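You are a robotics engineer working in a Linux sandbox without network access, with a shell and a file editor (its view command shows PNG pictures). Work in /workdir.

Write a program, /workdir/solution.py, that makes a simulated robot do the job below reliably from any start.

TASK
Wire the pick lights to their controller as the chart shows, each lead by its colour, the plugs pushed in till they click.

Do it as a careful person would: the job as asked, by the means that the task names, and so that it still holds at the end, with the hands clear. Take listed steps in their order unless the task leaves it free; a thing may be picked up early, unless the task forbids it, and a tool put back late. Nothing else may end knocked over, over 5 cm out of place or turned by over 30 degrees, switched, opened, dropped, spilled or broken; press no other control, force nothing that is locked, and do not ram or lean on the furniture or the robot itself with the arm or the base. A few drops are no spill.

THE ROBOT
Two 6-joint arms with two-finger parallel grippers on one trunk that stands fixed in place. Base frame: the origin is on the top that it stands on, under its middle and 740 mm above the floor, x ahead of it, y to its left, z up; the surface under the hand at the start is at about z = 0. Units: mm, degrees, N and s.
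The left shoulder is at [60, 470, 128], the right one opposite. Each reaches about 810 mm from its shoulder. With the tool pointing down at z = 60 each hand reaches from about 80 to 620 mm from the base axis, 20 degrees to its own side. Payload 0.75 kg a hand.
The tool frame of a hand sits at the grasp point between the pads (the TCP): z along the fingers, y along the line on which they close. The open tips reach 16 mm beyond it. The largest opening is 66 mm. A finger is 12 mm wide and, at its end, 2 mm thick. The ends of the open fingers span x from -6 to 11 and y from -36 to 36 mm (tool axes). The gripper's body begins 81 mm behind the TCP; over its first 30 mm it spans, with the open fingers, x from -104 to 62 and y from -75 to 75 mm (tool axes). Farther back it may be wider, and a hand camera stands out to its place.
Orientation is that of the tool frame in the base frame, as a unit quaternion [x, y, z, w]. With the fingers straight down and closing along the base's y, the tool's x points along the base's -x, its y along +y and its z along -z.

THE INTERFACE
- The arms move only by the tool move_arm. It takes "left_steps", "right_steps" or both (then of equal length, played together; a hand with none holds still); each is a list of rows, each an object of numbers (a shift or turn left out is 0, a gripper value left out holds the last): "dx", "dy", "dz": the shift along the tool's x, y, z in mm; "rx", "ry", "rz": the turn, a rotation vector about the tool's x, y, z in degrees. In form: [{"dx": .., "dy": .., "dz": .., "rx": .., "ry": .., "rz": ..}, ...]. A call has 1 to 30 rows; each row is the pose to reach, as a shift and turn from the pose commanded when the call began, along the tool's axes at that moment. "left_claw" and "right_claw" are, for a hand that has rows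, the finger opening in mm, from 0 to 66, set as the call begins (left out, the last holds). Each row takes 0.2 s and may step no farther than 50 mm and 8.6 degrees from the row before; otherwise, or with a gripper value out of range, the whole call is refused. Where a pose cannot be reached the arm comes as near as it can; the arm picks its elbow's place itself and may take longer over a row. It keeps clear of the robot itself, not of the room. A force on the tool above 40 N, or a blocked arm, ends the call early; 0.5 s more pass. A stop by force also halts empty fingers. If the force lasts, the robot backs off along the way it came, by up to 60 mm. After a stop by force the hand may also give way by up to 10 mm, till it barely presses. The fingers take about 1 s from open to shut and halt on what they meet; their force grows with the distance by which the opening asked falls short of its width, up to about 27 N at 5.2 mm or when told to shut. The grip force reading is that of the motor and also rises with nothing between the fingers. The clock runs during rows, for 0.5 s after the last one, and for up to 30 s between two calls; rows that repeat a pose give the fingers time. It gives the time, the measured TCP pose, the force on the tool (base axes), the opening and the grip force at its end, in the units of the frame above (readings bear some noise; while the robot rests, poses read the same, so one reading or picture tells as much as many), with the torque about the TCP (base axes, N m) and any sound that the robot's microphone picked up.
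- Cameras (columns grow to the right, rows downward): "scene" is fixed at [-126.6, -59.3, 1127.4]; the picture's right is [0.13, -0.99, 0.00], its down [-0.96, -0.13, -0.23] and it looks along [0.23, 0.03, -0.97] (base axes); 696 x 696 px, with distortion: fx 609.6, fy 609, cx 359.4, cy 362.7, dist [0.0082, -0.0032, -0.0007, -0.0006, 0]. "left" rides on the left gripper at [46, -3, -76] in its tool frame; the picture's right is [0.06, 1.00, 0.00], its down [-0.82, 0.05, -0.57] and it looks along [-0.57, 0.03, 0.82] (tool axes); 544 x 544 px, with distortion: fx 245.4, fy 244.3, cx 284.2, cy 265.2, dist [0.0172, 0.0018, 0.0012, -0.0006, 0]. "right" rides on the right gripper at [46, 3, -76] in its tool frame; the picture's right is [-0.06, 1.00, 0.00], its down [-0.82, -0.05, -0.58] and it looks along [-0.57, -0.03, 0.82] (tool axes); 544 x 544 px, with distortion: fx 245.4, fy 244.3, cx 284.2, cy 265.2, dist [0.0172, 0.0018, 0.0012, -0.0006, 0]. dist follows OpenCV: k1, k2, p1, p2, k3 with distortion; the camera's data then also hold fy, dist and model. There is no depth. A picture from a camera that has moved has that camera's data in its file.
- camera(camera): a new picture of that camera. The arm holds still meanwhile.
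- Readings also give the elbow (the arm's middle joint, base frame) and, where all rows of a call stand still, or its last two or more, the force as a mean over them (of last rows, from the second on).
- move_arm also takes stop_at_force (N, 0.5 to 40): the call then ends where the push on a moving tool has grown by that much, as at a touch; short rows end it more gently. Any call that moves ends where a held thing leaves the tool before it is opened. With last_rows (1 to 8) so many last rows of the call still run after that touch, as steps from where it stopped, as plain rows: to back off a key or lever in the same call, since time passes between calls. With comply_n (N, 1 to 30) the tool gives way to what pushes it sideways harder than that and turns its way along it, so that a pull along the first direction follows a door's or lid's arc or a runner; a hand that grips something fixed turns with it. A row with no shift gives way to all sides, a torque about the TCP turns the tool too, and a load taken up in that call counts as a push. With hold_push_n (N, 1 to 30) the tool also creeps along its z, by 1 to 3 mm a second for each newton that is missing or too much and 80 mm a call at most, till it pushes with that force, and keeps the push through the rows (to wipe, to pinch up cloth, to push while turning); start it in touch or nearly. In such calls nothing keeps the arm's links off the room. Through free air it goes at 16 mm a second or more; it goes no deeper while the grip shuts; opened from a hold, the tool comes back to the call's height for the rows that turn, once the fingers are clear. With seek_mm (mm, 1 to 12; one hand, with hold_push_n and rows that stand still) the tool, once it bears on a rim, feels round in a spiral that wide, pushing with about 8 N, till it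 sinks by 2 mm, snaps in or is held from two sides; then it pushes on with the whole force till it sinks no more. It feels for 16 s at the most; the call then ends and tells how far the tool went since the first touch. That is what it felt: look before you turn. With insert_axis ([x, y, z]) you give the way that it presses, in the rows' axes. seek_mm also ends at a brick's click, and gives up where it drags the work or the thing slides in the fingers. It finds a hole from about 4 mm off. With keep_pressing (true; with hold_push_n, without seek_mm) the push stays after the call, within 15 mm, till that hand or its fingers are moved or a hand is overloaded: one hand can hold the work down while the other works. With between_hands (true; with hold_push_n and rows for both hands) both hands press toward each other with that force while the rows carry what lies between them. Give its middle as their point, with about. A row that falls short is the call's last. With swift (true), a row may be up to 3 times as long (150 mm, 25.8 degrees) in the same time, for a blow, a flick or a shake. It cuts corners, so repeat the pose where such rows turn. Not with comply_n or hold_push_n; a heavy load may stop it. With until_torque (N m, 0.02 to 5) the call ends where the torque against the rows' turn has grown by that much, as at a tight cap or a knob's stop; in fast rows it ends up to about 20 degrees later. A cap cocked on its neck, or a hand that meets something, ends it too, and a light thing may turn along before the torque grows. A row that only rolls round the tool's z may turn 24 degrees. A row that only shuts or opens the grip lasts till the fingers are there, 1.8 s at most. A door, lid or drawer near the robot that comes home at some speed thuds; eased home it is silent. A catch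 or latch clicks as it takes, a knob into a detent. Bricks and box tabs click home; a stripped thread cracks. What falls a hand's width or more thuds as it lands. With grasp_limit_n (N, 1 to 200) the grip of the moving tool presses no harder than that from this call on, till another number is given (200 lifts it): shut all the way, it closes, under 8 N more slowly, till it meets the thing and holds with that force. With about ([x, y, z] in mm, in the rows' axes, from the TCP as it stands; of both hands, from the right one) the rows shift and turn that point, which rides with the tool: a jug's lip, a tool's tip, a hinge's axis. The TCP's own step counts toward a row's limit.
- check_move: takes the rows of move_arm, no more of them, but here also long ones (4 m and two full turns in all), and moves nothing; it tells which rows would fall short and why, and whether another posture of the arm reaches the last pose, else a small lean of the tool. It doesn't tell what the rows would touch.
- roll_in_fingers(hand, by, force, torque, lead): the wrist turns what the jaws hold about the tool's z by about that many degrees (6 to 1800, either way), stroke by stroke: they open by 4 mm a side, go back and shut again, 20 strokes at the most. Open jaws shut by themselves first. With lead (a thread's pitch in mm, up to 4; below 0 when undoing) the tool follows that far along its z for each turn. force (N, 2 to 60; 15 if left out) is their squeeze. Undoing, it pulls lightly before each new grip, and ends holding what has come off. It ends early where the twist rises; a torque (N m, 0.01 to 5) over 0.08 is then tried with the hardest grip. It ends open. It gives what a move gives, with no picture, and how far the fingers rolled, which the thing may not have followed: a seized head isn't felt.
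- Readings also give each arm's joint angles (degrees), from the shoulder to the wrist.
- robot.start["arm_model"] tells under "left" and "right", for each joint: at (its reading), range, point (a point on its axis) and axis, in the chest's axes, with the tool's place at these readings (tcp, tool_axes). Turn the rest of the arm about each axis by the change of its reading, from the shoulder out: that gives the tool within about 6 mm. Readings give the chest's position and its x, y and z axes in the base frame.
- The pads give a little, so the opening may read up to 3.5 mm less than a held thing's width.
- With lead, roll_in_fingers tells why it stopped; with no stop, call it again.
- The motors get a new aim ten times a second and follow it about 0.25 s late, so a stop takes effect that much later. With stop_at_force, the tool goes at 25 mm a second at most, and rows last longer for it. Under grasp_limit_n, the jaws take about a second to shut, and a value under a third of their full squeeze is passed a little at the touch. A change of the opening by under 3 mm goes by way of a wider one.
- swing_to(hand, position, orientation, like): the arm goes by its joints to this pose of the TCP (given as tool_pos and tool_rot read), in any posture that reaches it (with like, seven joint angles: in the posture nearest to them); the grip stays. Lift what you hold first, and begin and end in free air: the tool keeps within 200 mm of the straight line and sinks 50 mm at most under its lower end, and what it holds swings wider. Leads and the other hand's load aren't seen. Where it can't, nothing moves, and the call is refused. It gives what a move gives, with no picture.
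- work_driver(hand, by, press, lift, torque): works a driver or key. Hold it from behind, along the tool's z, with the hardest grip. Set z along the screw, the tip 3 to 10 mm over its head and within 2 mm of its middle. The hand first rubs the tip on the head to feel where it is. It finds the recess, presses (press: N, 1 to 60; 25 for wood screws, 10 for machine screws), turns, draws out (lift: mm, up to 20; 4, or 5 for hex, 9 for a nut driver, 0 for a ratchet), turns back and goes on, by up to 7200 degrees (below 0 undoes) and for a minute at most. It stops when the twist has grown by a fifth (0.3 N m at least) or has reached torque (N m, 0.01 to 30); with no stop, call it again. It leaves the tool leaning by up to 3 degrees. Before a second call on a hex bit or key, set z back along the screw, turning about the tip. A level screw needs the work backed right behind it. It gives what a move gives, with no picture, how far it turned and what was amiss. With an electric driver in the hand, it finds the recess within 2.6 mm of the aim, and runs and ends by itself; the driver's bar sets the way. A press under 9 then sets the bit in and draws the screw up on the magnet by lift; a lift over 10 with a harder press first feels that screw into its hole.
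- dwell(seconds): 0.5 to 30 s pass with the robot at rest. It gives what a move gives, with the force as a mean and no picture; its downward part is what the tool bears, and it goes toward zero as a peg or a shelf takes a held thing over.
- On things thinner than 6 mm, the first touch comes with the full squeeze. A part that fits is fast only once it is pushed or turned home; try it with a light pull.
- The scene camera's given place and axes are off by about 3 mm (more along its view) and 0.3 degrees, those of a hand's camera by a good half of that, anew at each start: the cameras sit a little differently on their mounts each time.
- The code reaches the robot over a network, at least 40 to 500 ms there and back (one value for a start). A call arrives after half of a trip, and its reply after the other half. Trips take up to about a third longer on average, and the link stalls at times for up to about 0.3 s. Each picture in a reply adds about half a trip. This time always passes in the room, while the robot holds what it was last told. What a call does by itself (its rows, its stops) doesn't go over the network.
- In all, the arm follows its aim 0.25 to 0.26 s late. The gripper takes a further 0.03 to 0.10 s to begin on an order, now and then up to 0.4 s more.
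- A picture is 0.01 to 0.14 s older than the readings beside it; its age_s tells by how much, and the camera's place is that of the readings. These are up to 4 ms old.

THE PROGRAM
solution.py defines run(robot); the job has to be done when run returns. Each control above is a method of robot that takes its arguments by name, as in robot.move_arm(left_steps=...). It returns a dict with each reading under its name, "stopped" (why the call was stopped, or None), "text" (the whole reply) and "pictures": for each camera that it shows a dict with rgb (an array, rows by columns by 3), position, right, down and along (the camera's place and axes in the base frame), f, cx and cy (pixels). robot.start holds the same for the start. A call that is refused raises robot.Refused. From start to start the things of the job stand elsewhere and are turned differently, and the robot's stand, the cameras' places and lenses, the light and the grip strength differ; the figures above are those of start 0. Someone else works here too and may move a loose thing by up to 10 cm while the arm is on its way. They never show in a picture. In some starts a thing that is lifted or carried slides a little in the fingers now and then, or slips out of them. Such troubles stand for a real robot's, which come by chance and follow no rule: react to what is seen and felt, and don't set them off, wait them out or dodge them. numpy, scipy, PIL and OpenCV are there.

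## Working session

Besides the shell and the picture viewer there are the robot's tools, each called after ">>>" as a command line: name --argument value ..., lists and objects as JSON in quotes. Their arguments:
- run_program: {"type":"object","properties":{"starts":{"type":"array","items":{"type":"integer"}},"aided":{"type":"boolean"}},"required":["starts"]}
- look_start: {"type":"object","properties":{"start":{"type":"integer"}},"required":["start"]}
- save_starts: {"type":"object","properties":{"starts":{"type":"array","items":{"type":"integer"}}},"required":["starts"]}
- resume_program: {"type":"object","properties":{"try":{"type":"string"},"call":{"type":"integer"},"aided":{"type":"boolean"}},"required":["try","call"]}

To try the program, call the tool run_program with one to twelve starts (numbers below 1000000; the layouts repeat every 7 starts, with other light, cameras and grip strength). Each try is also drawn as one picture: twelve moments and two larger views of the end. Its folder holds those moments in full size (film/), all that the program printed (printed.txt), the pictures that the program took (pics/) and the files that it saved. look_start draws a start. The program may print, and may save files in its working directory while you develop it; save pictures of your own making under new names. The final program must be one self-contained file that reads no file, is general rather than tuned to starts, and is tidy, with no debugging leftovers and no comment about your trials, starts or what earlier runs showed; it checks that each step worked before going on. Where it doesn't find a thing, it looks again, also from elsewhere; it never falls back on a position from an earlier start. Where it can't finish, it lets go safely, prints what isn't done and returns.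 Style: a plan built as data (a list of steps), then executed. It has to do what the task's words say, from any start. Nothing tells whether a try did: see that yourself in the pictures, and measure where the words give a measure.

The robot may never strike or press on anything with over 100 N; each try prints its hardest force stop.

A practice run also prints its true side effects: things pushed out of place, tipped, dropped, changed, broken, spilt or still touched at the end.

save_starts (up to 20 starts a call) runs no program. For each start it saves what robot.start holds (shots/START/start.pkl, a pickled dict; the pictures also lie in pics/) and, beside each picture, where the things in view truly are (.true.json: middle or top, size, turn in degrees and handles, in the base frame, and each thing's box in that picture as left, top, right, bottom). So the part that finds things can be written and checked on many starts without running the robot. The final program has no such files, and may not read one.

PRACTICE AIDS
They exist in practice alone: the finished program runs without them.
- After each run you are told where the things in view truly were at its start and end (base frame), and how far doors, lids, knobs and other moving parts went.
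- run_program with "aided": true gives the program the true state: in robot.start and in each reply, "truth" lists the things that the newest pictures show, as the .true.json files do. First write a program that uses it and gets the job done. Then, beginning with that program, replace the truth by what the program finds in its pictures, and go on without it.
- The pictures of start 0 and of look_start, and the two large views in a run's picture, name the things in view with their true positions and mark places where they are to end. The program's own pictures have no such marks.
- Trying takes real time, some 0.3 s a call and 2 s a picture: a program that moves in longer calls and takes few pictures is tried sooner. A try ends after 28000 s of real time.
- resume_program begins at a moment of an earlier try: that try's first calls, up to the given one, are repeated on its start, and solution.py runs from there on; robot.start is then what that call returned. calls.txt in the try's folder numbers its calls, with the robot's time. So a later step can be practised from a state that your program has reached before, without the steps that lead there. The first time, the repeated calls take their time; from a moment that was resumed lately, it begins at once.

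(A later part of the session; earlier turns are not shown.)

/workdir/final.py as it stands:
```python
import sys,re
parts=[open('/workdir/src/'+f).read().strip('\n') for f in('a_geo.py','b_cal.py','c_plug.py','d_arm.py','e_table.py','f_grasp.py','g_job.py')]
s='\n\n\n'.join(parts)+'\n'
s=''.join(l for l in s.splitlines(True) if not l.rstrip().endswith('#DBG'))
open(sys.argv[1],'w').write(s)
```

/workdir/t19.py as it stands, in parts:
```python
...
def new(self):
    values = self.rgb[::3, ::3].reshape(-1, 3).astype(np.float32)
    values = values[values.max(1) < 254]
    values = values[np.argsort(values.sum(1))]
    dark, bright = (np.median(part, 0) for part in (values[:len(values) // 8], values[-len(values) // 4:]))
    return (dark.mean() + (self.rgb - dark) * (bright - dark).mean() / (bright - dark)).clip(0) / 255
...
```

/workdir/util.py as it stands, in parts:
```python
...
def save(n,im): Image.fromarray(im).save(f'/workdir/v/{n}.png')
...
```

>>> run_program --starts '[5000,5001,5002,5003,5004,5005,5006,5007,5008,5009,5010,5011]'

```text
start 5000: the program ran to its end; ended at 622 s after 360 calls; force stops 0; side effects: none; picture: runs/041_start5000/film.png
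truly, at the start (base frame, mm): red lead middle [35.0, -101.0, 3.0]; red plug middle [113.0, -36.0, 7.0], turned -77.0 degrees; red plug middle [134.0, -124.0, 7.0], turned -77.0 degrees; green lead middle [96.0, 133.0, 3.0]; green plug middle [197.0, 148.0, 7.0], turned -108.0 degrees; green plug middle [170.0, 62.0, 7.0], turned -108.0 degrees; blue lead middle [84.0, 243.0, 3.0]; blue plug middle [176.0, 286.0, 7.0], turned -91.0 degrees; blue plug middle [175.0, 196.0, 7.0], turned -91.0 degrees; yellow lead middle [40.0, -272.0, 3.0]; yellow plug middle [133.0, -231.0, 7.0], turned -93.0 degrees; yellow plug middle [129.0, -321.0, 7.0], turned -93.0 degrees; wiring chart middle [483.0, -22.0, 131.0], turned -96.0 degrees
truly, at the end (base frame, mm): red lead middle [134.0, 53.0, 17.0]; red plug middle [222.0, 114.0, 34.0], turned -90.0 degrees; red plug middle [222.0, -4.0, 34.0], turned -90.0 degrees; green lead middle [134.0, 220.0, 17.0]; green plug middle [222.0, 274.0, 33.0], turned -90.0 degrees; green plug middle [223.0, 166.0, 34.0], turned -90.0 degrees; blue lead middle [135.0, -118.0, 17.0]; blue plug middle [222.0, -56.0, 34.0], turned -90.0 degrees; blue plug middle [222.0, -174.0, 34.0], turned -90.0 degrees; yellow lead middle [133.0, -280.0, 17.0]; yellow plug middle [222.0, -226.0, 33.0], turned -90.0 degrees; yellow plug middle [222.0, -334.0, 33.0], turned -89.0 degrees; clip box middle [180.0, 600.0, 9.0], turned -95.0 degrees; soap box middle [50.0, 600.0, 9.0], turned -86.0 degrees; teal mailer right inner wall middle [88.0, 706.0, 2.0], turned to 0.0 degrees (shut 90.0, open 0.0)
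truly, parts that move: teal mailer right inner wall turns from 90 (shut) to 0 (open) degrees: 0 at the start, 0 to 0 on the way, 0 at the end
Trouble at the step 'plug in both ends of the red lead': stopped in row 7 (right hand): the held thing left the tool; the commanded pose is now the measured one
All four leads are wired as the chart shows, and every plug has latched.

start 5001: the program ran to its end; ended at 604 s after 317 calls; force stops 0; side effects: none; picture: runs/041_start5001/film.png
truly, at the start (base frame, mm): red lead middle [78.0, -148.0, 3.0]; red plug middle [146.0, -72.0, 7.0], turned -67.0 degrees; red plug middle [180.0, -155.0, 7.0], turned -67.0 degrees; green lead middle [107.0, 125.0, 6.0]; green plug middle [207.0, 106.0, 7.0], turned -129.0 degrees; green plug middle [150.0, 36.0, 7.0], turned -129.0 degrees; blue lead middle [-3.0, 117.0, 3.0]; blue plug middle [75.0, 184.0, 7.0], turned -76.0 degrees; blue plug middle [97.0, 96.0, 7.0], turned -76.0 degrees; yellow lead middle [14.0, -294.0, 3.0]; yellow plug middle [77.0, -220.0, 7.0], turned -68.0 degrees; yellow plug middle [116.0, -287.0, 7.0], turned -60.0 degrees; wiring chart middle [459.0, -146.0, 131.0], turned -99.0 degrees
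truly, at the end (base frame, mm): red lead middle [134.0, 55.0, 16.0]; red plug middle [222.0, 114.0, 33.0], turned -90.0 degrees; red plug middle [222.0, -4.0, 33.0], turned -90.0 degrees; green lead middle [136.0, 215.0, 18.0]; green plug middle [222.0, 274.0, 33.0], turned -90.0 degrees; green plug middle [222.0, 166.0, 33.0], turned -90.0 degrees; blue lead middle [135.0, -115.0, 18.0]; blue plug middle [222.0, -56.0, 34.0], turned -90.0 degrees; blue plug middle [222.0, -174.0, 34.0], turned -90.0 degrees; yellow lead middle [133.0, -281.0, 17.0]; yellow plug middle [222.0, -226.0, 33.0], turned -90.0 degrees; yellow plug middle [222.0, -334.0, 33.0], turned -90.0 degrees; wiring chart middle [459.0, -146.0, 131.0], turned -99.0 degrees
All four leads are wired as the chart shows, and every plug has latched.

start 5002: the program ran to its end; ended at 514 s after 318 calls; force stops 0; side effects: none; picture: runs/041_start5002/film.png
truly, at the start (base frame, mm): red lead middle [70.0, -100.0, 3.0]; red plug middle [141.0, -28.0, 7.0], turned -71.0 degrees; red plug middle [171.0, -113.0, 7.0], turned -71.0 degrees; green lead middle [20.0, 125.0, 3.0]; green plug middle [117.0, 156.0, 7.0], turned -99.0 degrees; green plug middle [103.0, 67.0, 7.0], turned -99.0 degrees; blue lead middle [-74.0, 190.0, 3.0]; blue plug middle [13.0, 243.0, 7.0], turned -85.0 degrees; blue plug middle [21.0, 153.0, 7.0], turned -85.0 degrees; yellow lead middle [-24.0, -237.0, 3.0]; yellow plug middle [78.0, -242.0, 7.0], turned -119.0 degrees; yellow plug middle [35.0, -321.0, 7.0], turned -119.0 degrees; clip box middle [180.0, 600.0, 9.0], turned -95.0 degrees; wiring chart middle [428.0, 67.0, 131.0], turned -91.0 degrees; teal mailer right lid wing middle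 [271.0, 795.0, 2.0], turned to 0.0 degrees (shut 90.0, open 0.0)
truly, at the end (base frame, mm): red lead middle [135.0, 54.0, 17.0]; red plug middle [222.0, 114.0, 33.0], turned -90.0 degrees; red plug middle [222.0, -4.0, 34.0], turned -90.0 degrees; green lead middle [134.0, 219.0, 17.0]; green plug middle [222.0, 274.0, 34.0], turned -89.0 degrees; green plug middle [222.0, 166.0, 33.0], turned -90.0 degrees; blue lead middle [135.0, -115.0, 17.0]; blue plug middle [222.0, -56.0, 33.0], turned -90.0 degrees; blue plug middle [222.0, -174.0, 34.0], turned -90.0 degrees; yellow lead middle [133.0, -279.0, 17.0]; yellow plug middle [222.0, -226.0, 34.0], turned -90.0 degrees; yellow plug middle [221.0, -334.0, 33.0], turned -89.0 degrees; clip box middle [180.0, 600.0, 9.0], turned -95.0 degrees; soap box middle [50.0, 600.0, 9.0], turned -86.0 degrees; teal mailer right inner wall middle [88.0, 706.0, 2.0], turned to 0.0 degrees (shut 90.0, open 0.0); teal mailer right wall top middle [88.0, 740.0, 2.0], turned to 0.0 degrees (shut 90.0, open 0.0)
truly, parts that move: teal mailer right lid wing turns from 90 (shut) to 0 (open) degrees: 0 at the start, 0 to 0 on the way, 0 at the end; teal mailer right inner wall turns from 90 (shut) to 0 (open) degrees: 0 at the start, 0 to 0 on the way, 0 at the end; teal mailer right wall top turns from 90 (shut) to 0 (open) degrees: 0 at the start, 0 to 0 on the way, 0 at the end
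All four leads are wired as the chart shows, and every plug has latched.

start 5003: the program ran to its end; ended at 562 s after 369 calls; force stops 0; side effects: none; picture: runs/041_start5003/film.png
truly, at the start (base frame, mm): red lead middle [79.0, -116.0, 3.0]; red plug middle [181.0, -124.0, 7.0], turned -121.0 degrees; red plug middle [135.0, -201.0, 7.0], turned -121.0 degrees; green lead middle [35.0, 101.0, 3.0]; green plug middle [141.0, 107.0, 7.0], turned -118.0 degrees; green plug middle [99.0, 27.0, 7.0], turned -118.0 degrees; blue lead middle [-28.0, 185.0, 3.0]; blue plug middle [60.0, 237.0, 7.0], turned -85.0 degrees; blue plug middle [67.0, 147.0, 7.0], turned -85.0 degrees; yellow lead middle [7.0, -302.0, 3.0]; yellow plug middle [97.0, -253.0, 7.0], turned -88.0 degrees; yellow plug middle [101.0, -343.0, 7.0], turned -88.0 degrees; wiring chart middle [438.0, -130.0, 131.0], turned -77.0 degrees; clip box middle [180.0, 600.0, 9.0], turned -95.0 degrees
truly, at the end (base frame, mm): red lead middle [135.0, 55.0, 17.0]; red plug middle [222.0, 114.0, 34.0], turned -90.0 degrees; red plug middle [222.0, -4.0, 33.0], turned -90.0 degrees; green lead middle [136.0, 210.0, 18.0]; green plug middle [223.0, 274.0, 34.0], turned -90.0 degrees; green plug middle [223.0, 166.0, 34.0], turned -90.0 degrees; blue lead middle [135.0, -115.0, 18.0]; blue plug middle [222.0, -56.0, 33.0], turned -90.0 degrees; blue plug middle [223.0, -174.0, 34.0], turned -90.0 degrees; yellow lead middle [133.0, -280.0, 18.0]; yellow plug middle [223.0, -226.0, 34.0], turned -90.0 degrees; yellow plug middle [221.0, -334.0, 34.0], turned -90.0 degrees; wiring chart middle [438.0, -130.0, 131.0], turned -77.0 degrees
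truly, parts that move: teal mailer right back ear turns from 90 (shut) to 0 (open) degrees: 0 at the start, 0 to 0 on the way, 0 at the end; teal mailer right lid wing turns from 90 (shut) to 0 (open) degrees: 0 at the start, 0 to 0 on the way, 0 at the end
All four leads are wired as the chart shows, and every plug has latched.

start 5004: the program ran to its end; ended at 524 s after 346 calls; force stops 0; side effects: none; picture: runs/041_start5004/film.png
truly, at the start (base frame, mm): red lead middle [31.0, -179.0, 3.0]; red plug middle [94.0, -98.0, 7.0], turned -64.0 degrees; red plug middle [133.0, -179.0, 7.0], turned -64.0 degrees; green lead middle [95.0, 37.0, 3.0]; green plug middle [193.0, 65.0, 7.0], turned -100.0 degrees; green plug middle [177.0, -23.0, 7.0], turned -100.0 degrees; blue lead middle [-41.0, 154.0, 3.0]; blue plug middle [5.0, 245.0, 7.0], turned -53.0 degrees; blue plug middle [59.0, 173.0, 7.0], turned -53.0 degrees; yellow lead middle [35.0, -293.0, 3.0]; yellow plug middle [131.0, -257.0, 7.0], turned -96.0 degrees; yellow plug middle [122.0, -347.0, 7.0], turned -96.0 degrees; wiring chart middle [449.0, -29.0, 131.0], turned -102.0 degrees; clip box middle [180.0, 600.0, 9.0], turned -95.0 degrees
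truly, at the end (base frame, mm): red lead middle [135.0, 55.0, 17.0]; red plug middle [222.0, 114.0, 33.0], turned -90.0 degrees; red plug middle [222.0, -4.0, 34.0], turned -90.0 degrees; green lead middle [134.0, 220.0, 17.0]; green plug middle [222.0, 274.0, 34.0], turned -90.0 degrees; green plug middle [222.0, 166.0, 33.0], turned -90.0 degrees; blue lead middle [135.0, -115.0, 18.0]; blue plug middle [223.0, -56.0, 34.0], turned -90.0 degrees; blue plug middle [221.0, -174.0, 34.0], turned -90.0 degrees; yellow lead middle [133.0, -281.0, 17.0]; yellow plug middle [222.0, -226.0, 33.0], turned -90.0 degrees; yellow plug middle [222.0, -334.0, 33.0], turned -90.0 degrees; clip box middle [180.0, 600.0, 9.0], turned -95.0 degrees; soap box middle [50.0, 600.0, 9.0], turned -86.0 degrees; teal mailer right inner wall middle [88.0, 706.0, 2.0], turned to 0.0 degrees (shut 90.0, open 0.0)
truly, parts that move: teal mailer right inner wall turns from 90 (shut) to 0 (open) degrees: 0 at the start, 0 to 0 on the way, 0 at the end
All four leads are wired as the chart shows, and every plug has latched.

start 5005: the program ran to its end; ended at 514 s after 316 calls; force stops 0; side effects: none; picture: runs/041_start5005/film.png
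truly, at the start (base frame, mm): red lead middle [108.0, -5.0, 3.0]; red plug middle [208.0, -21.0, 7.0], turned -125.0 degrees; red plug middle [156.0, -95.0, 7.0], turned -125.0 degrees; green lead middle [88.0, 129.0, 3.0]; green plug middle [196.0, 131.0, 7.0], turned -125.0 degrees; green plug middle [145.0, 57.0, 7.0], turned -125.0 degrees; blue lead middle [-29.0, 234.0, 3.0]; blue plug middle [69.0, 261.0, 7.0], turned -101.0 degrees; blue plug middle [51.0, 173.0, 7.0], turned -101.0 degrees; yellow lead middle [-12.0, -167.0, 3.0]; yellow plug middle [89.0, -150.0, 7.0], turned -106.0 degrees; yellow plug middle [63.0, -236.0, 7.0], turned -106.0 degrees; wiring chart middle [434.0, -16.0, 131.0], turned -87.0 degrees
truly, at the end (base frame, mm): red lead middle [135.0, 55.0, 17.0]; red plug middle [223.0, 114.0, 34.0], turned -90.0 degrees; red plug middle [222.0, -4.0, 33.0], turned -90.0 degrees; green lead middle [137.0, 203.0, 18.0]; green plug middle [222.0, 274.0, 34.0], turned -90.0 degrees; green plug middle [222.0, 166.0, 33.0], turned -90.0 degrees; blue lead middle [135.0, -115.0, 17.0]; blue plug middle [222.0, -56.0, 33.0], turned -90.0 degrees; blue plug middle [222.0, -174.0, 33.0], turned -90.0 degrees; yellow lead middle [133.0, -280.0, 17.0]; yellow plug middle [222.0, -226.0, 33.0], turned -90.0 degrees; yellow plug middle [222.0, -334.0, 33.0], turned -90.0 degrees
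truly, parts that move: teal mailer right lid wing turns from 90 (shut) to 0 (open) degrees: 0 at the start, 0 to 0 on the way, 0 at the end
All four leads are wired as the chart shows, and every plug has latched.

start 5006: the program ran to its end; ended at 635 s after 362 calls; force stops 0; side effects: none; picture: runs/041_start5006/film.png
truly, at the start (base frame, mm): red lead middle [113.0, -224.0, 3.0]; red plug middle [207.0, -185.0, 7.0], turned -94.0 degrees; red plug middle [201.0, -275.0, 7.0], turned -94.0 degrees; green lead middle [66.0, 87.0, 3.0]; green plug middle [168.0, 97.0, 7.0], turned -111.0 degrees; green plug middle [135.0, 13.0, 7.0], turned -111.0 degrees; blue lead middle [69.0, 258.0, 3.0]; blue plug middle [170.0, 275.0, 7.0], turned -107.0 degrees; blue plug middle [143.0, 189.0, 7.0], turned -107.0 degrees; yellow lead middle [16.0, -290.0, 4.0]; yellow plug middle [113.0, -257.0, 7.0], turned -97.0 degrees; yellow plug middle [102.0, -346.0, 7.0], turned -97.0 degrees; wiring chart middle [405.0, 75.0, 131.0], turned -86.0 degrees
truly, at the end (base frame, mm): red lead middle [139.0, 41.0, 16.0]; red plug middle [222.0, 114.0, 34.0], turned -90.0 degrees; red plug middle [222.0, -4.0, 34.0], turned -90.0 degrees; green lead middle [134.0, 219.0, 18.0]; green plug middle [223.0, 274.0, 34.0], turned -90.0 degrees; green plug middle [222.0, 166.0, 34.0], turned -90.0 degrees; blue lead middle [135.0, -116.0, 18.0]; blue plug middle [222.0, -56.0, 33.0], turned -90.0 degrees; blue plug middle [222.0, -174.0, 34.0], turned -90.0 degrees; yellow lead middle [134.0, -278.0, 16.0]; yellow plug middle [222.0, -226.0, 33.0], turned -90.0 degrees; yellow plug middle [221.0, -334.0, 33.0], turned -90.0 degrees; wiring chart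 middle [405.0, 75.0, 131.0], turned -86.0 degrees
truly, parts that move: teal mailer right lid wing turns from 90 (shut) to 0 (open) degrees: 0 at the start, 0 to 0 on the way, 0 at the end
All four leads are wired as the chart shows, and every plug has latched.

start 5007: the program ran to its end; ended at 534 s after 344 calls; force stops 0; side effects: none; picture: runs/041_start5007/film.png
truly, at the start (base frame, mm): red lead middle [35.0, -101.0, 3.0]; red plug middle [113.0, -36.0, 7.0], turned -77.0 degrees; red plug middle [134.0, -124.0, 7.0], turned -77.0 degrees; green lead middle [96.0, 133.0, 3.0]; green plug middle [197.0, 148.0, 7.0], turned -108.0 degrees; green plug middle [170.0, 62.0, 7.0], turned -108.0 degrees; blue lead middle [84.0, 243.0, 3.0]; blue plug middle [176.0, 286.0, 7.0], turned -91.0 degrees; blue plug middle [175.0, 196.0, 7.0], turned -91.0 degrees; yellow lead middle [40.0, -272.0, 3.0]; yellow plug middle [133.0, -231.0, 7.0], turned -93.0 degrees; yellow plug middle [129.0, -321.0, 7.0], turned -93.0 degrees; wiring chart middle [483.0, -22.0, 131.0], turned -96.0 degrees
truly, at the end (base frame, mm): red lead middle [135.0, 53.0, 17.0]; red plug middle [222.0, 114.0, 34.0], turned -90.0 degrees; red plug middle [222.0, -4.0, 34.0], turned -90.0 degrees; green lead middle [134.0, 220.0, 17.0]; green plug middle [222.0, 274.0, 34.0], turned -90.0 degrees; green plug middle [222.0, 166.0, 33.0], turned -90.0 degrees; blue lead middle [135.0, -117.0, 18.0]; blue plug middle [222.0, -56.0, 34.0], turned -90.0 degrees; blue plug middle [222.0, -174.0, 34.0], turned -90.0 degrees; yellow lead middle [133.0, -280.0, 17.0]; yellow plug middle [222.0, -226.0, 33.0], turned -90.0 degrees; yellow plug middle [222.0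, -334.0, 33.0], turned -90.0 degrees
All four leads are wired as the chart shows, and every plug has latched.

start 5008: the program ran to its end; ended at 502 s after 329 calls; force stops 0; side effects: none; picture: runs/041_start5008/film.png
truly, at the start (base frame, mm): red lead middle [78.0, -148.0, 3.0]; red plug middle [146.0, -72.0, 7.0], turned -67.0 degrees; red plug middle [180.0, -155.0, 7.0], turned -67.0 degrees; green lead middle [107.0, 125.0, 6.0]; green plug middle [207.0, 106.0, 7.0], turned -129.0 degrees; green plug middle [150.0, 36.0, 7.0], turned -129.0 degrees; blue lead middle [-3.0, 117.0, 3.0]; blue plug middle [75.0, 184.0, 7.0], turned -76.0 degrees; blue plug middle [97.0, 96.0, 7.0], turned -76.0 degrees; yellow lead middle [15.0, -294.0, 3.0]; yellow plug middle [77.0, -220.0, 7.0], turned -68.0 degrees; yellow plug middle [116.0, -287.0, 7.0], turned -60.0 degrees; wiring chart middle [459.0, -146.0, 131.0], turned -99.0 degrees; clip box middle [180.0, 600.0, 9.0], turned -95.0 degrees
truly, at the end (base frame, mm): red lead middle [135.0, 55.0, 17.0]; red plug middle [222.0, 114.0, 34.0], turned -90.0 degrees; red plug middle [222.0, -4.0, 33.0], turned -90.0 degrees; green lead middle [135.0, 215.0, 17.0]; green plug middle [222.0, 274.0, 33.0], turned -90.0 degrees; green plug middle [222.0, 166.0, 33.0], turned -90.0 degrees; blue lead middle [135.0, -114.0, 18.0]; blue plug middle [222.0, -56.0, 34.0], turned -90.0 degrees; blue plug middle [222.0, -174.0, 34.0], turned -90.0 degrees; yellow lead middle [133.0, -281.0, 17.0]; yellow plug middle [222.0, -226.0, 33.0], turned -90.0 degrees; yellow plug middle [221.0, -334.0, 33.0], turned -90.0 degrees; clip box middle [180.0, 600.0, 9.0], turned -95.0 degrees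; soap box middle [50.0, 600.0, 9.0], turned -86.0 degrees; wiring chart middle [459.0, -146.0, 131.0], turned -99.0 degrees; teal mailer right inner wall middle [88.0, 706.0, 2.0], turned to 0.0 degrees (shut 90.0, open 0.0)
truly, parts that move: teal mailer right inner wall turns from 90 (shut) to 0 (open) degrees: 0 at the start, 0 to 0 on the way, 0 at the end
All four leads are wired as the chart shows, and every plug has latched.

start 5009: the program ran to its end; ended at 501 s after 324 calls; force stops 0; side effects: none; picture: runs/041_start5009/film.png
truly, at the start (base frame, mm): red lead middle [70.0, -100.0, 3.0]; red plug middle [141.0, -28.0, 7.0], turned -71.0 degrees; red plug middle [171.0, -113.0, 7.0], turned -71.0 degrees; green lead middle [20.0, 125.0, 3.0]; green plug middle [117.0, 156.0, 7.0], turned -99.0 degrees; green plug middle [103.0, 67.0, 7.0], turned -99.0 degrees; blue lead middle [-74.0, 190.0, 3.0]; blue plug middle [13.0, 243.0, 7.0], turned -85.0 degrees; blue plug middle [21.0, 153.0, 7.0], turned -85.0 degrees; yellow lead middle [-24.0, -237.0, 3.0]; yellow plug middle [78.0, -242.0, 7.0], turned -119.0 degrees; yellow plug middle [35.0, -321.0, 7.0], turned -119.0 degrees; wiring chart middle [428.0, 67.0, 131.0], turned -91.0 degrees
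truly, at the end (base frame, mm): red lead middle [135.0, 55.0, 17.0]; red plug middle [222.0, 114.0, 34.0], turned -90.0 degrees; red plug middle [222.0, -4.0, 33.0], turned -90.0 degrees; green lead middle [134.0, 220.0, 17.0]; green plug middle [222.0, 274.0, 34.0], turned -90.0 degrees; green plug middle [222.0, 166.0, 33.0], turned -90.0 degrees; blue lead middle [135.0, -115.0, 17.0]; blue plug middle [222.0, -56.0, 33.0], turned -90.0 degrees; blue plug middle [222.0, -174.0, 34.0], turned -90.0 degrees; yellow lead middle [133.0, -279.0, 17.0]; yellow plug middle [221.0, -226.0, 33.0], turned -90.0 degrees; yellow plug middle [222.0, -334.0, 33.0], turned -91.0 degrees; clip box middle [180.0, 600.0, 9.0], turned -95.0 degrees; soap box middle [50.0, 600.0, 9.0], turned -86.0 degrees; wiring chart middle [428.0, 67.0, 131.0], turned -91.0 degrees
truly, parts that move: teal mailer right inner wall turns from 90 (shut) to 0 (open) degrees: 0 at the start, 0 to 0 on the way, 0 at the end
All four leads are wired as the chart shows, and every plug has latched.

start 5010: the program ran to its end; ended at 731 s after 378 calls; force stops 0; side effects: none; picture: runs/041_start5010/film.png
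truly, at the start (base frame, mm): red lead middle [79.0, -116.0, 3.0]; red plug middle [181.0, -124.0, 7.0], turned -121.0 degrees; red plug middle [135.0, -201.0, 7.0], turned -121.0 degrees; green lead middle [35.0, 101.0, 3.0]; green plug middle [141.0, 107.0, 7.0], turned -118.0 degrees; green plug middle [99.0, 27.0, 7.0], turned -118.0 degrees; blue lead middle [-28.0, 185.0, 3.0]; blue plug middle [60.0, 237.0, 7.0], turned -85.0 degrees; blue plug middle [67.0, 147.0, 7.0], turned -85.0 degrees; yellow lead middle [7.0, -302.0, 3.0]; yellow plug middle [97.0, -253.0, 7.0], turned -88.0 degrees; yellow plug middle [101.0, -343.0, 7.0], turned -88.0 degrees; wiring chart middle [438.0, -130.0, 131.0], turned -77.0 degrees
truly, at the end (base frame, mm): red lead middle [135.0, 55.0, 17.0]; red plug middle [222.0, 114.0, 33.0], turned -90.0 degrees; red plug middle [222.0, -4.0, 34.0], turned -90.0 degrees; green lead middle [135.0, 210.0, 17.0]; green plug middle [222.0, 274.0, 33.0], turned -90.0 degrees; green plug middle [222.0, 166.0, 33.0], turned -90.0 degrees; blue lead middle [135.0, -115.0, 17.0]; blue plug middle [222.0, -56.0, 34.0], turned -90.0 degrees; blue plug middle [222.0, -174.0, 34.0], turned -89.0 degrees; yellow lead middle [133.0, -281.0, 17.0]; yellow plug middle [221.0, -226.0, 34.0], turned -90.0 degrees; yellow plug middle [222.0, -334.0, 33.0], turned -89.0 degrees; wiring chart middle [438.0, -130.0, 131.0], turned -77.0 degrees
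All four leads are wired as the chart shows, and every plug has latched.

start 5011: the program ran to its end; ended at 586 s after 376 calls; force stops 0; side effects: none; picture: runs/041_start5011/film.png
truly, at the start (base frame, mm): red lead middle [31.0, -179.0, 3.0]; red plug middle [94.0, -98.0, 7.0], turned -64.0 degrees; red plug middle [133.0, -179.0, 7.0], turned -64.0 degrees; green lead middle [95.0, 37.0, 3.0]; green plug middle [193.0, 65.0, 7.0], turned -100.0 degrees; green plug middle [177.0, -23.0, 7.0], turned -100.0 degrees; blue lead middle [-41.0, 154.0, 3.0]; blue plug middle [5.0, 245.0, 7.0], turned -53.0 degrees; blue plug middle [59.0, 173.0, 7.0], turned -53.0 degrees; yellow lead middle [35.0, -293.0, 3.0]; yellow plug middle [131.0, -257.0, 7.0], turned -96.0 degrees; yellow plug middle [122.0, -347.0, 7.0], turned -96.0 degrees; clip box middle [180.0, 600.0, 9.0], turned -95.0 degrees; wiring chart middle [449.0, -29.0, 131.0], turned -102.0 degrees; teal mailer right inner wall middle [88.0, 706.0, 2.0], turned to 0.0 degrees (shut 90.0, open 0.0)
truly, at the end (base frame, mm): red lead middle [135.0, 55.0, 17.0]; red plug middle [222.0, 114.0, 34.0], turned -90.0 degrees; red plug middle [222.0, -4.0, 33.0], turned -90.0 degrees; green lead middle [134.0, 220.0, 17.0]; green plug middle [222.0, 274.0, 33.0], turned -91.0 degrees; green plug middle [222.0, 166.0, 33.0], turned -90.0 degrees; blue lead middle [135.0, -115.0, 18.0]; blue plug middle [222.0, -56.0, 34.0], turned -90.0 degrees; blue plug middle [222.0, -174.0, 34.0], turned -90.0 degrees; yellow lead middle [133.0, -280.0, 17.0]; yellow plug middle [222.0, -226.0, 33.0], turned -91.0 degrees; yellow plug middle [222.0, -334.0, 33.0], turned -90.0 degrees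; clip box middle [180.0, 600.0, 9.0], turned -95.0 degrees
truly, parts that move: teal mailer right inner wall turns from 90 (shut) to 0 (open) degrees: 0 at the start, 0 to 0 on the way, 0 at the end; teal mailer right back ear turns from 90 (shut) to 0 (open) degrees: 0 at the start, 0 to 0 on the way, 0 at the end; teal mailer right lid wing turns from 90 (shut) to 0 (open) degrees: 0 at the start, 0 to 0 on the way, 0 at the end
All four leads are wired as the chart shows, and every plug has latched.
```

```bash
cd /workdir; ls -la solution.py; wc -l solution.py; python3 final.py /tmp/final_check.py >/dev/null 2>&1; cmp solution.py /tmp/final_check.py && echo same_as_final_build; ls -d runs/04*; ls runs/041_start5000; cat runs/041_start5000/printed.txt | head -60
```

```text
-rw-r--r-- 1 agent agent 73577 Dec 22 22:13 solution.py
1444 solution.py
same_as_final_build
runs/040_start315
runs/040_start316
runs/040_start317
runs/040_start318
runs/040_start319
runs/040_start320
runs/040_start321
runs/041_start5000
runs/041_start5001
runs/041_start5002
runs/041_start5003
runs/041_start5004
runs/041_start5005
runs/041_start5006
runs/041_start5007
runs/041_start5008
runs/041_start5009
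runs/041_start5010
runs/041_start5011
calls.txt
film
film.png
pics
printed.txt
solution.py
Trouble at the step 'plug in both ends of the red lead': stopped in row 7 (right hand): the held thing left the tool; the commanded pose is now the measured one
All four leads are wired as the chart shows, and every plug has latched.
```

View /workdir/runs/041_start5000/film.png

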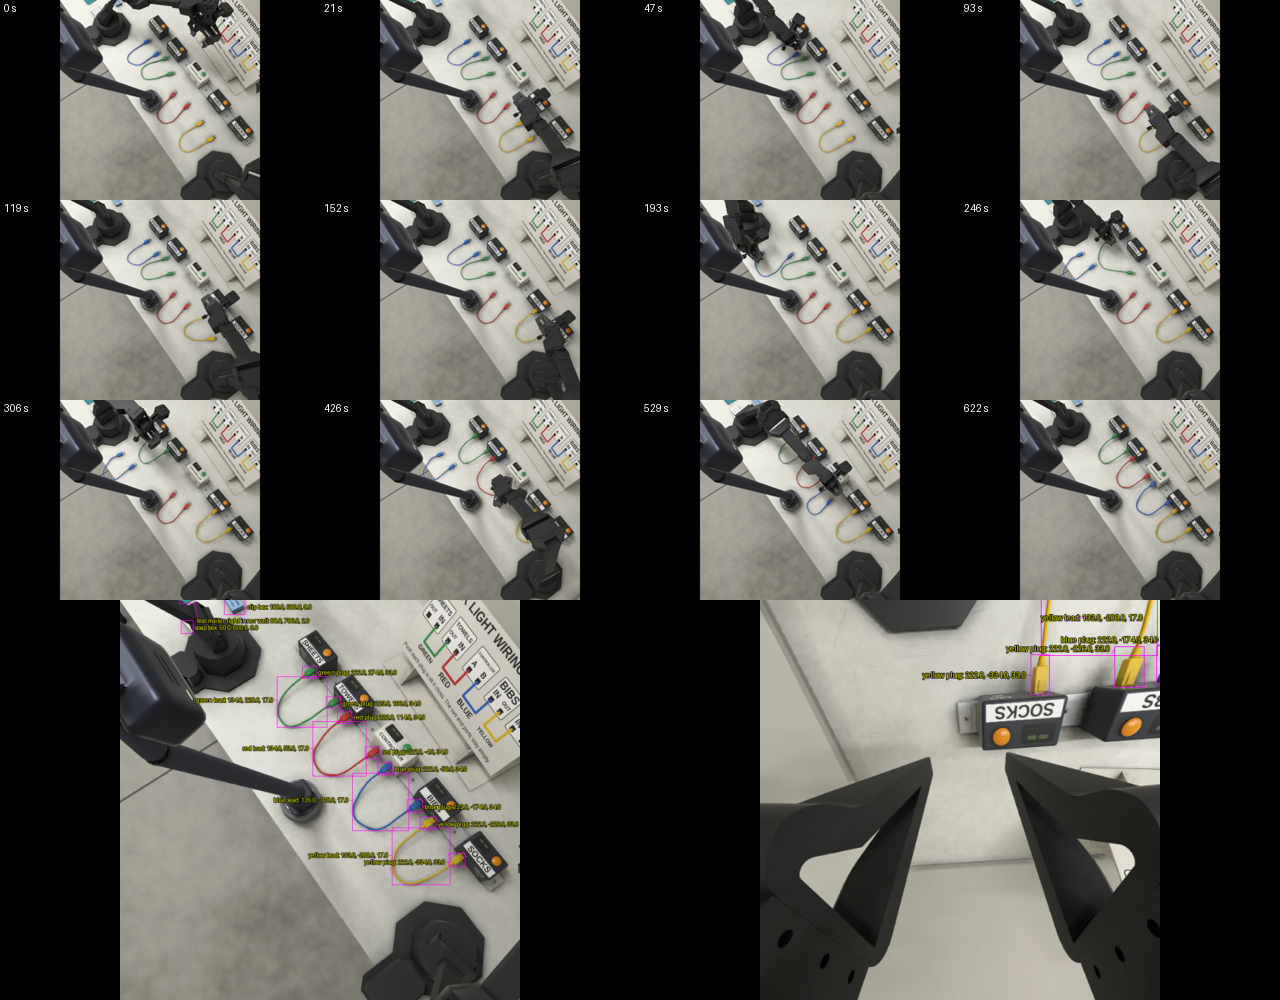

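```bash
cd /workdir; for s in $(seq 5000 5011); do cmp -s solution.py runs/041_start$s/solution.py && echo -n "$s same: "; tail -n 3 runs/041_start$s/printed.txt | tr '\n' '|'; echo; done
python3 - <<'E'
from PIL import Image, ImageDraw
for name,starts in (('a',range(5001,5007)),('b',range(5007,5012))):
    m=Image.new('RGB',(1680,1120))
    for i,s in enumerate(starts):
        im=Image.open(f'/workdir/runs/041_start{s}/film.png').convert('RGB').crop((120,600,520,1000)).resize((560,560),Image.LANCZOS)
        ImageDraw.Draw(im).text((5,545),str(s),fill=(255,0,0))
        m.paste(im,((i%3)*560,(i//3)*560))
    m.save(f'/tmp/ends_{name}.png')
E
ls runs/041_start5001/film
```

```text
5000 same: Trouble at the step 'plug in both ends of the red lead': stopped in row 7 (right hand): the held thing left the tool; the commanded pose is now the measured one|All four leads are wired as the chart shows, and every plug has latched.|
5001 same: All four leads are wired as the chart shows, and every plug has latched.|
5002 same: All four leads are wired as the chart shows, and every plug has latched.|
5003 same: All four leads are wired as the chart shows, and every plug has latched.|
5004 same: All four leads are wired as the chart shows, and every plug has latched.|
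5005 same: All four leads are wired as the chart shows, and every plug has latched.|
5006 same: All four leads are wired as the chart shows, and every plug has latched.|
5007 same: All four leads are wired as the chart shows, and every plug has latched.|
5008 same: All four leads are wired as the chart shows, and every plug has latched.|
5009 same: All four leads are wired as the chart shows, and every plug has latched.|
5010 same: All four leads are wired as the chart shows, and every plug has latched.|
5011 same: All four leads are wired as the chart shows, and every plug has latched.|
00_0s.png
01_25s.png
02_56s.png
03_93s.png
04_121s.png
05_156s.png
06_197s.png
07_247s.png
08_311s.png
09_415s.png
10_514s.png
11_604s.png
```

View /tmp/ends_a.png

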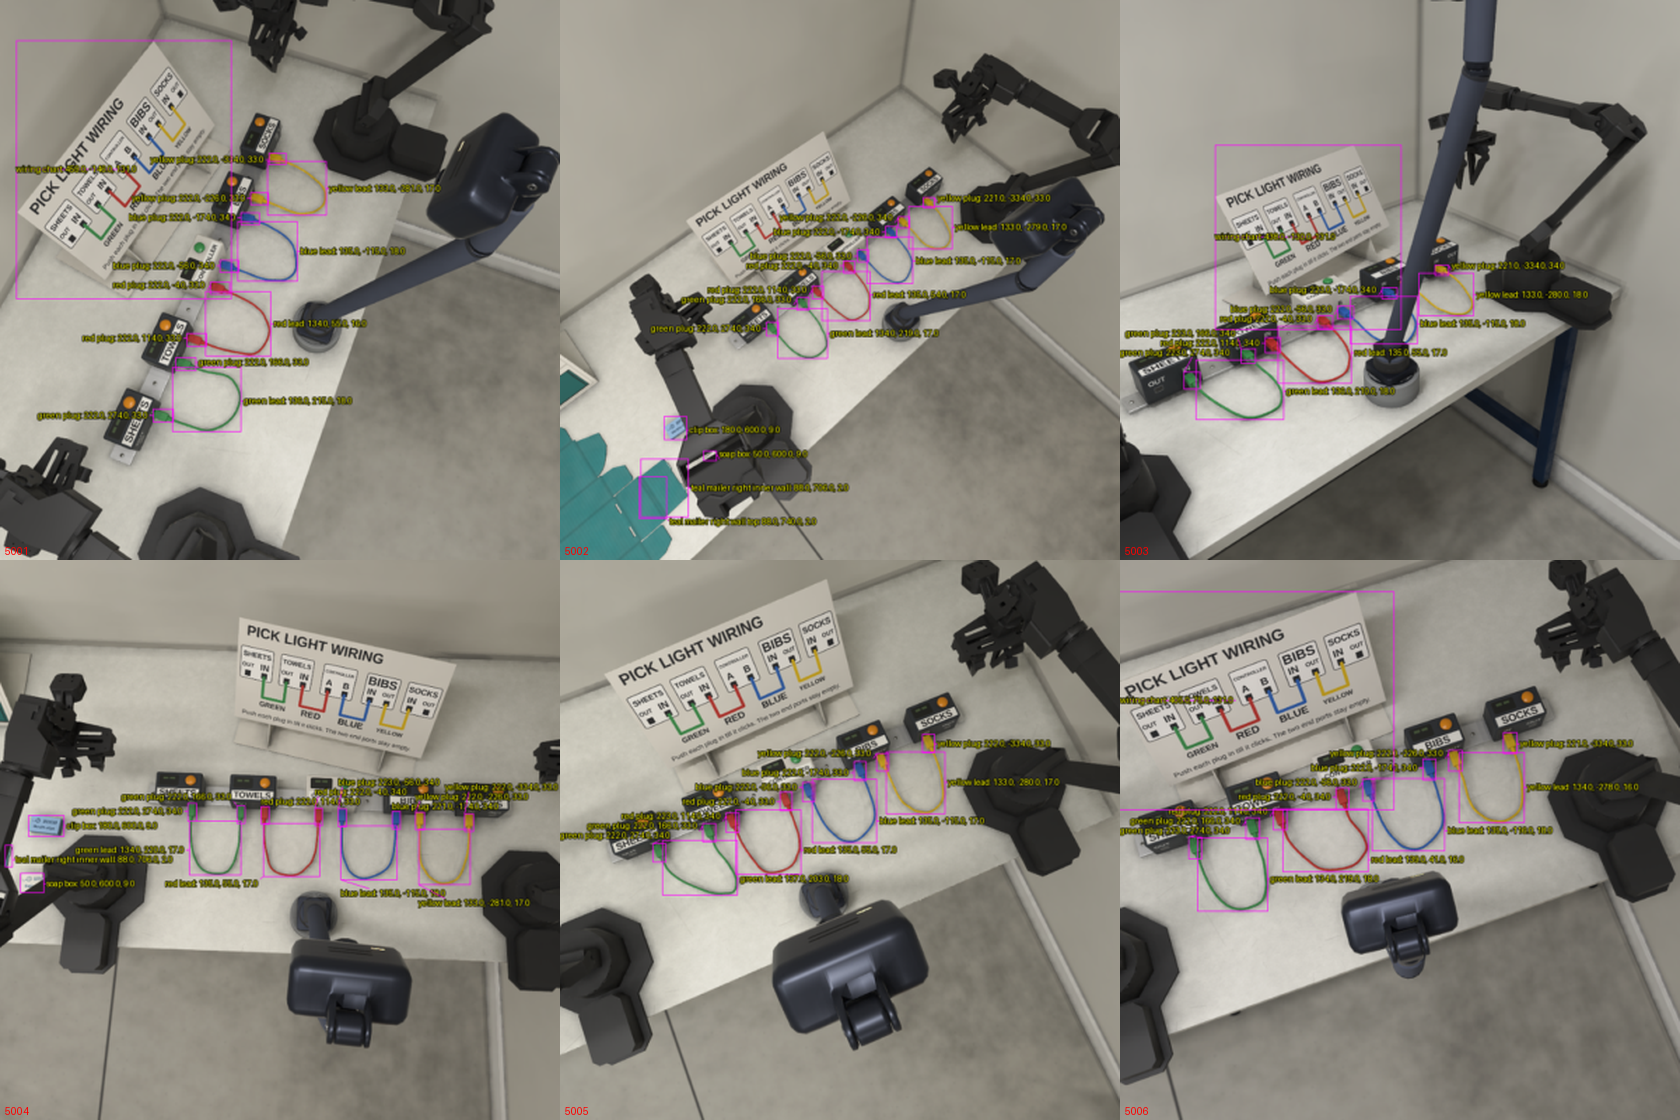

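View /tmp/ends_b.png

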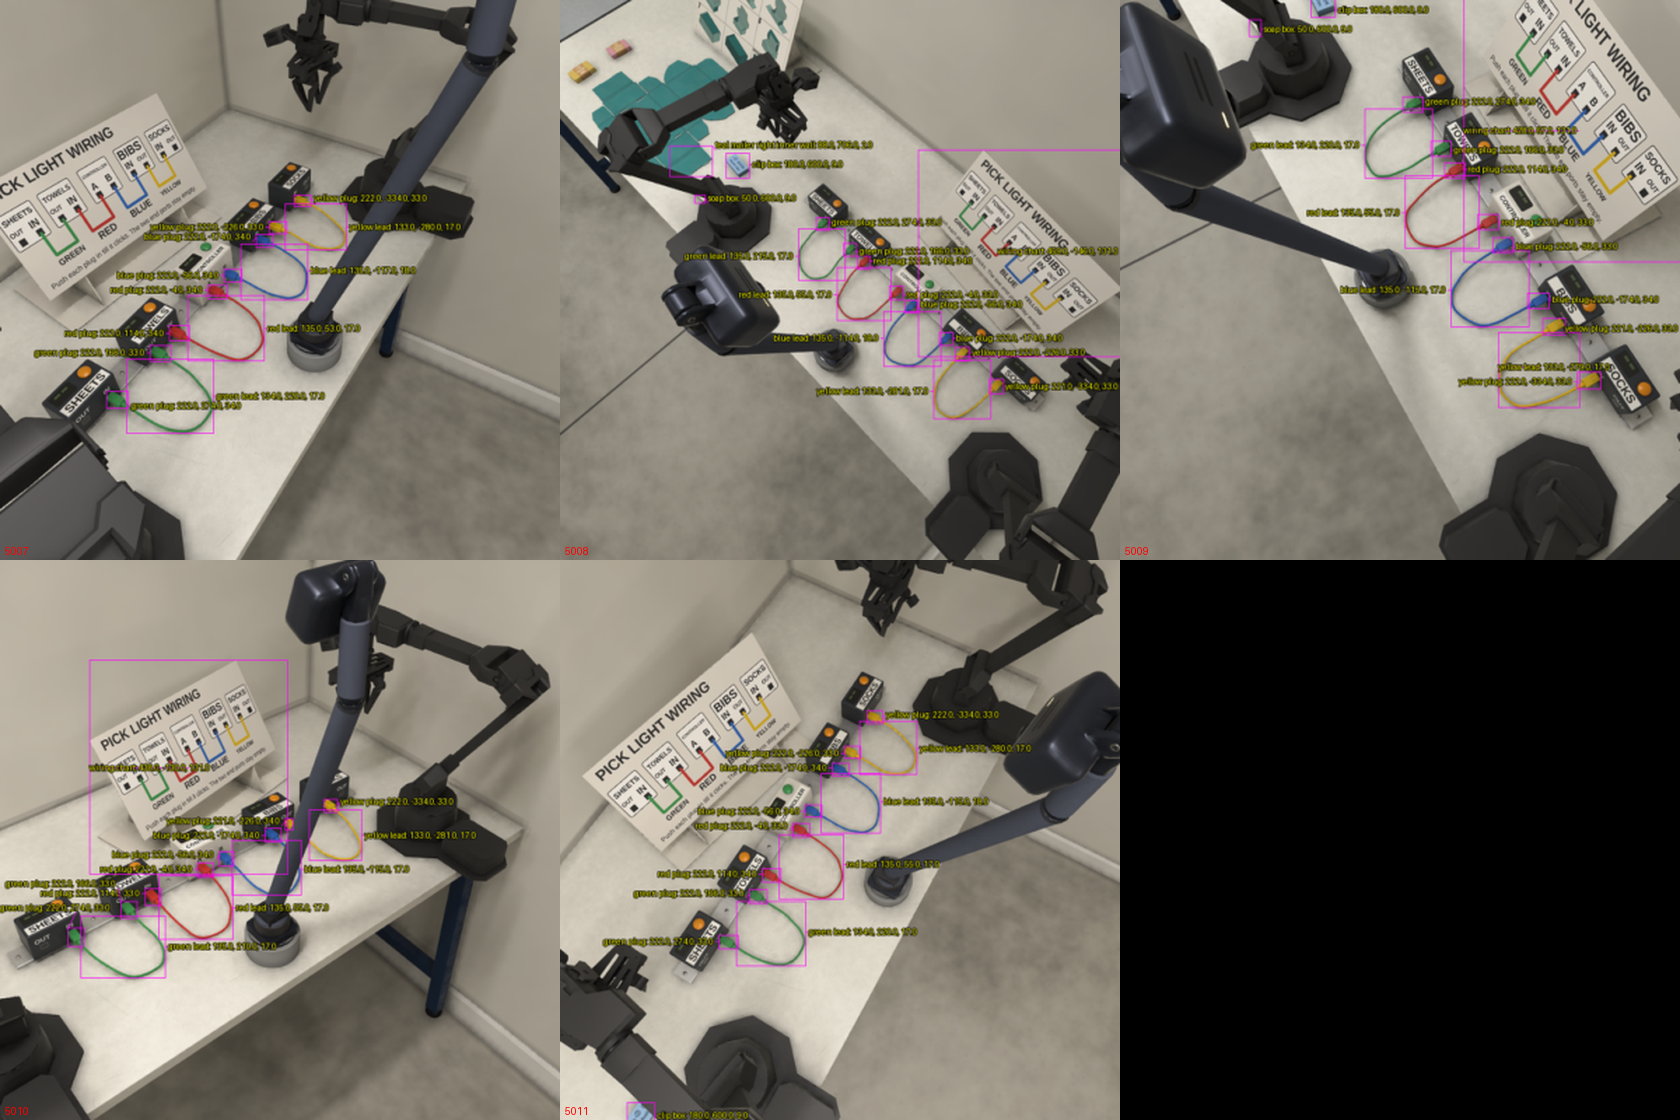

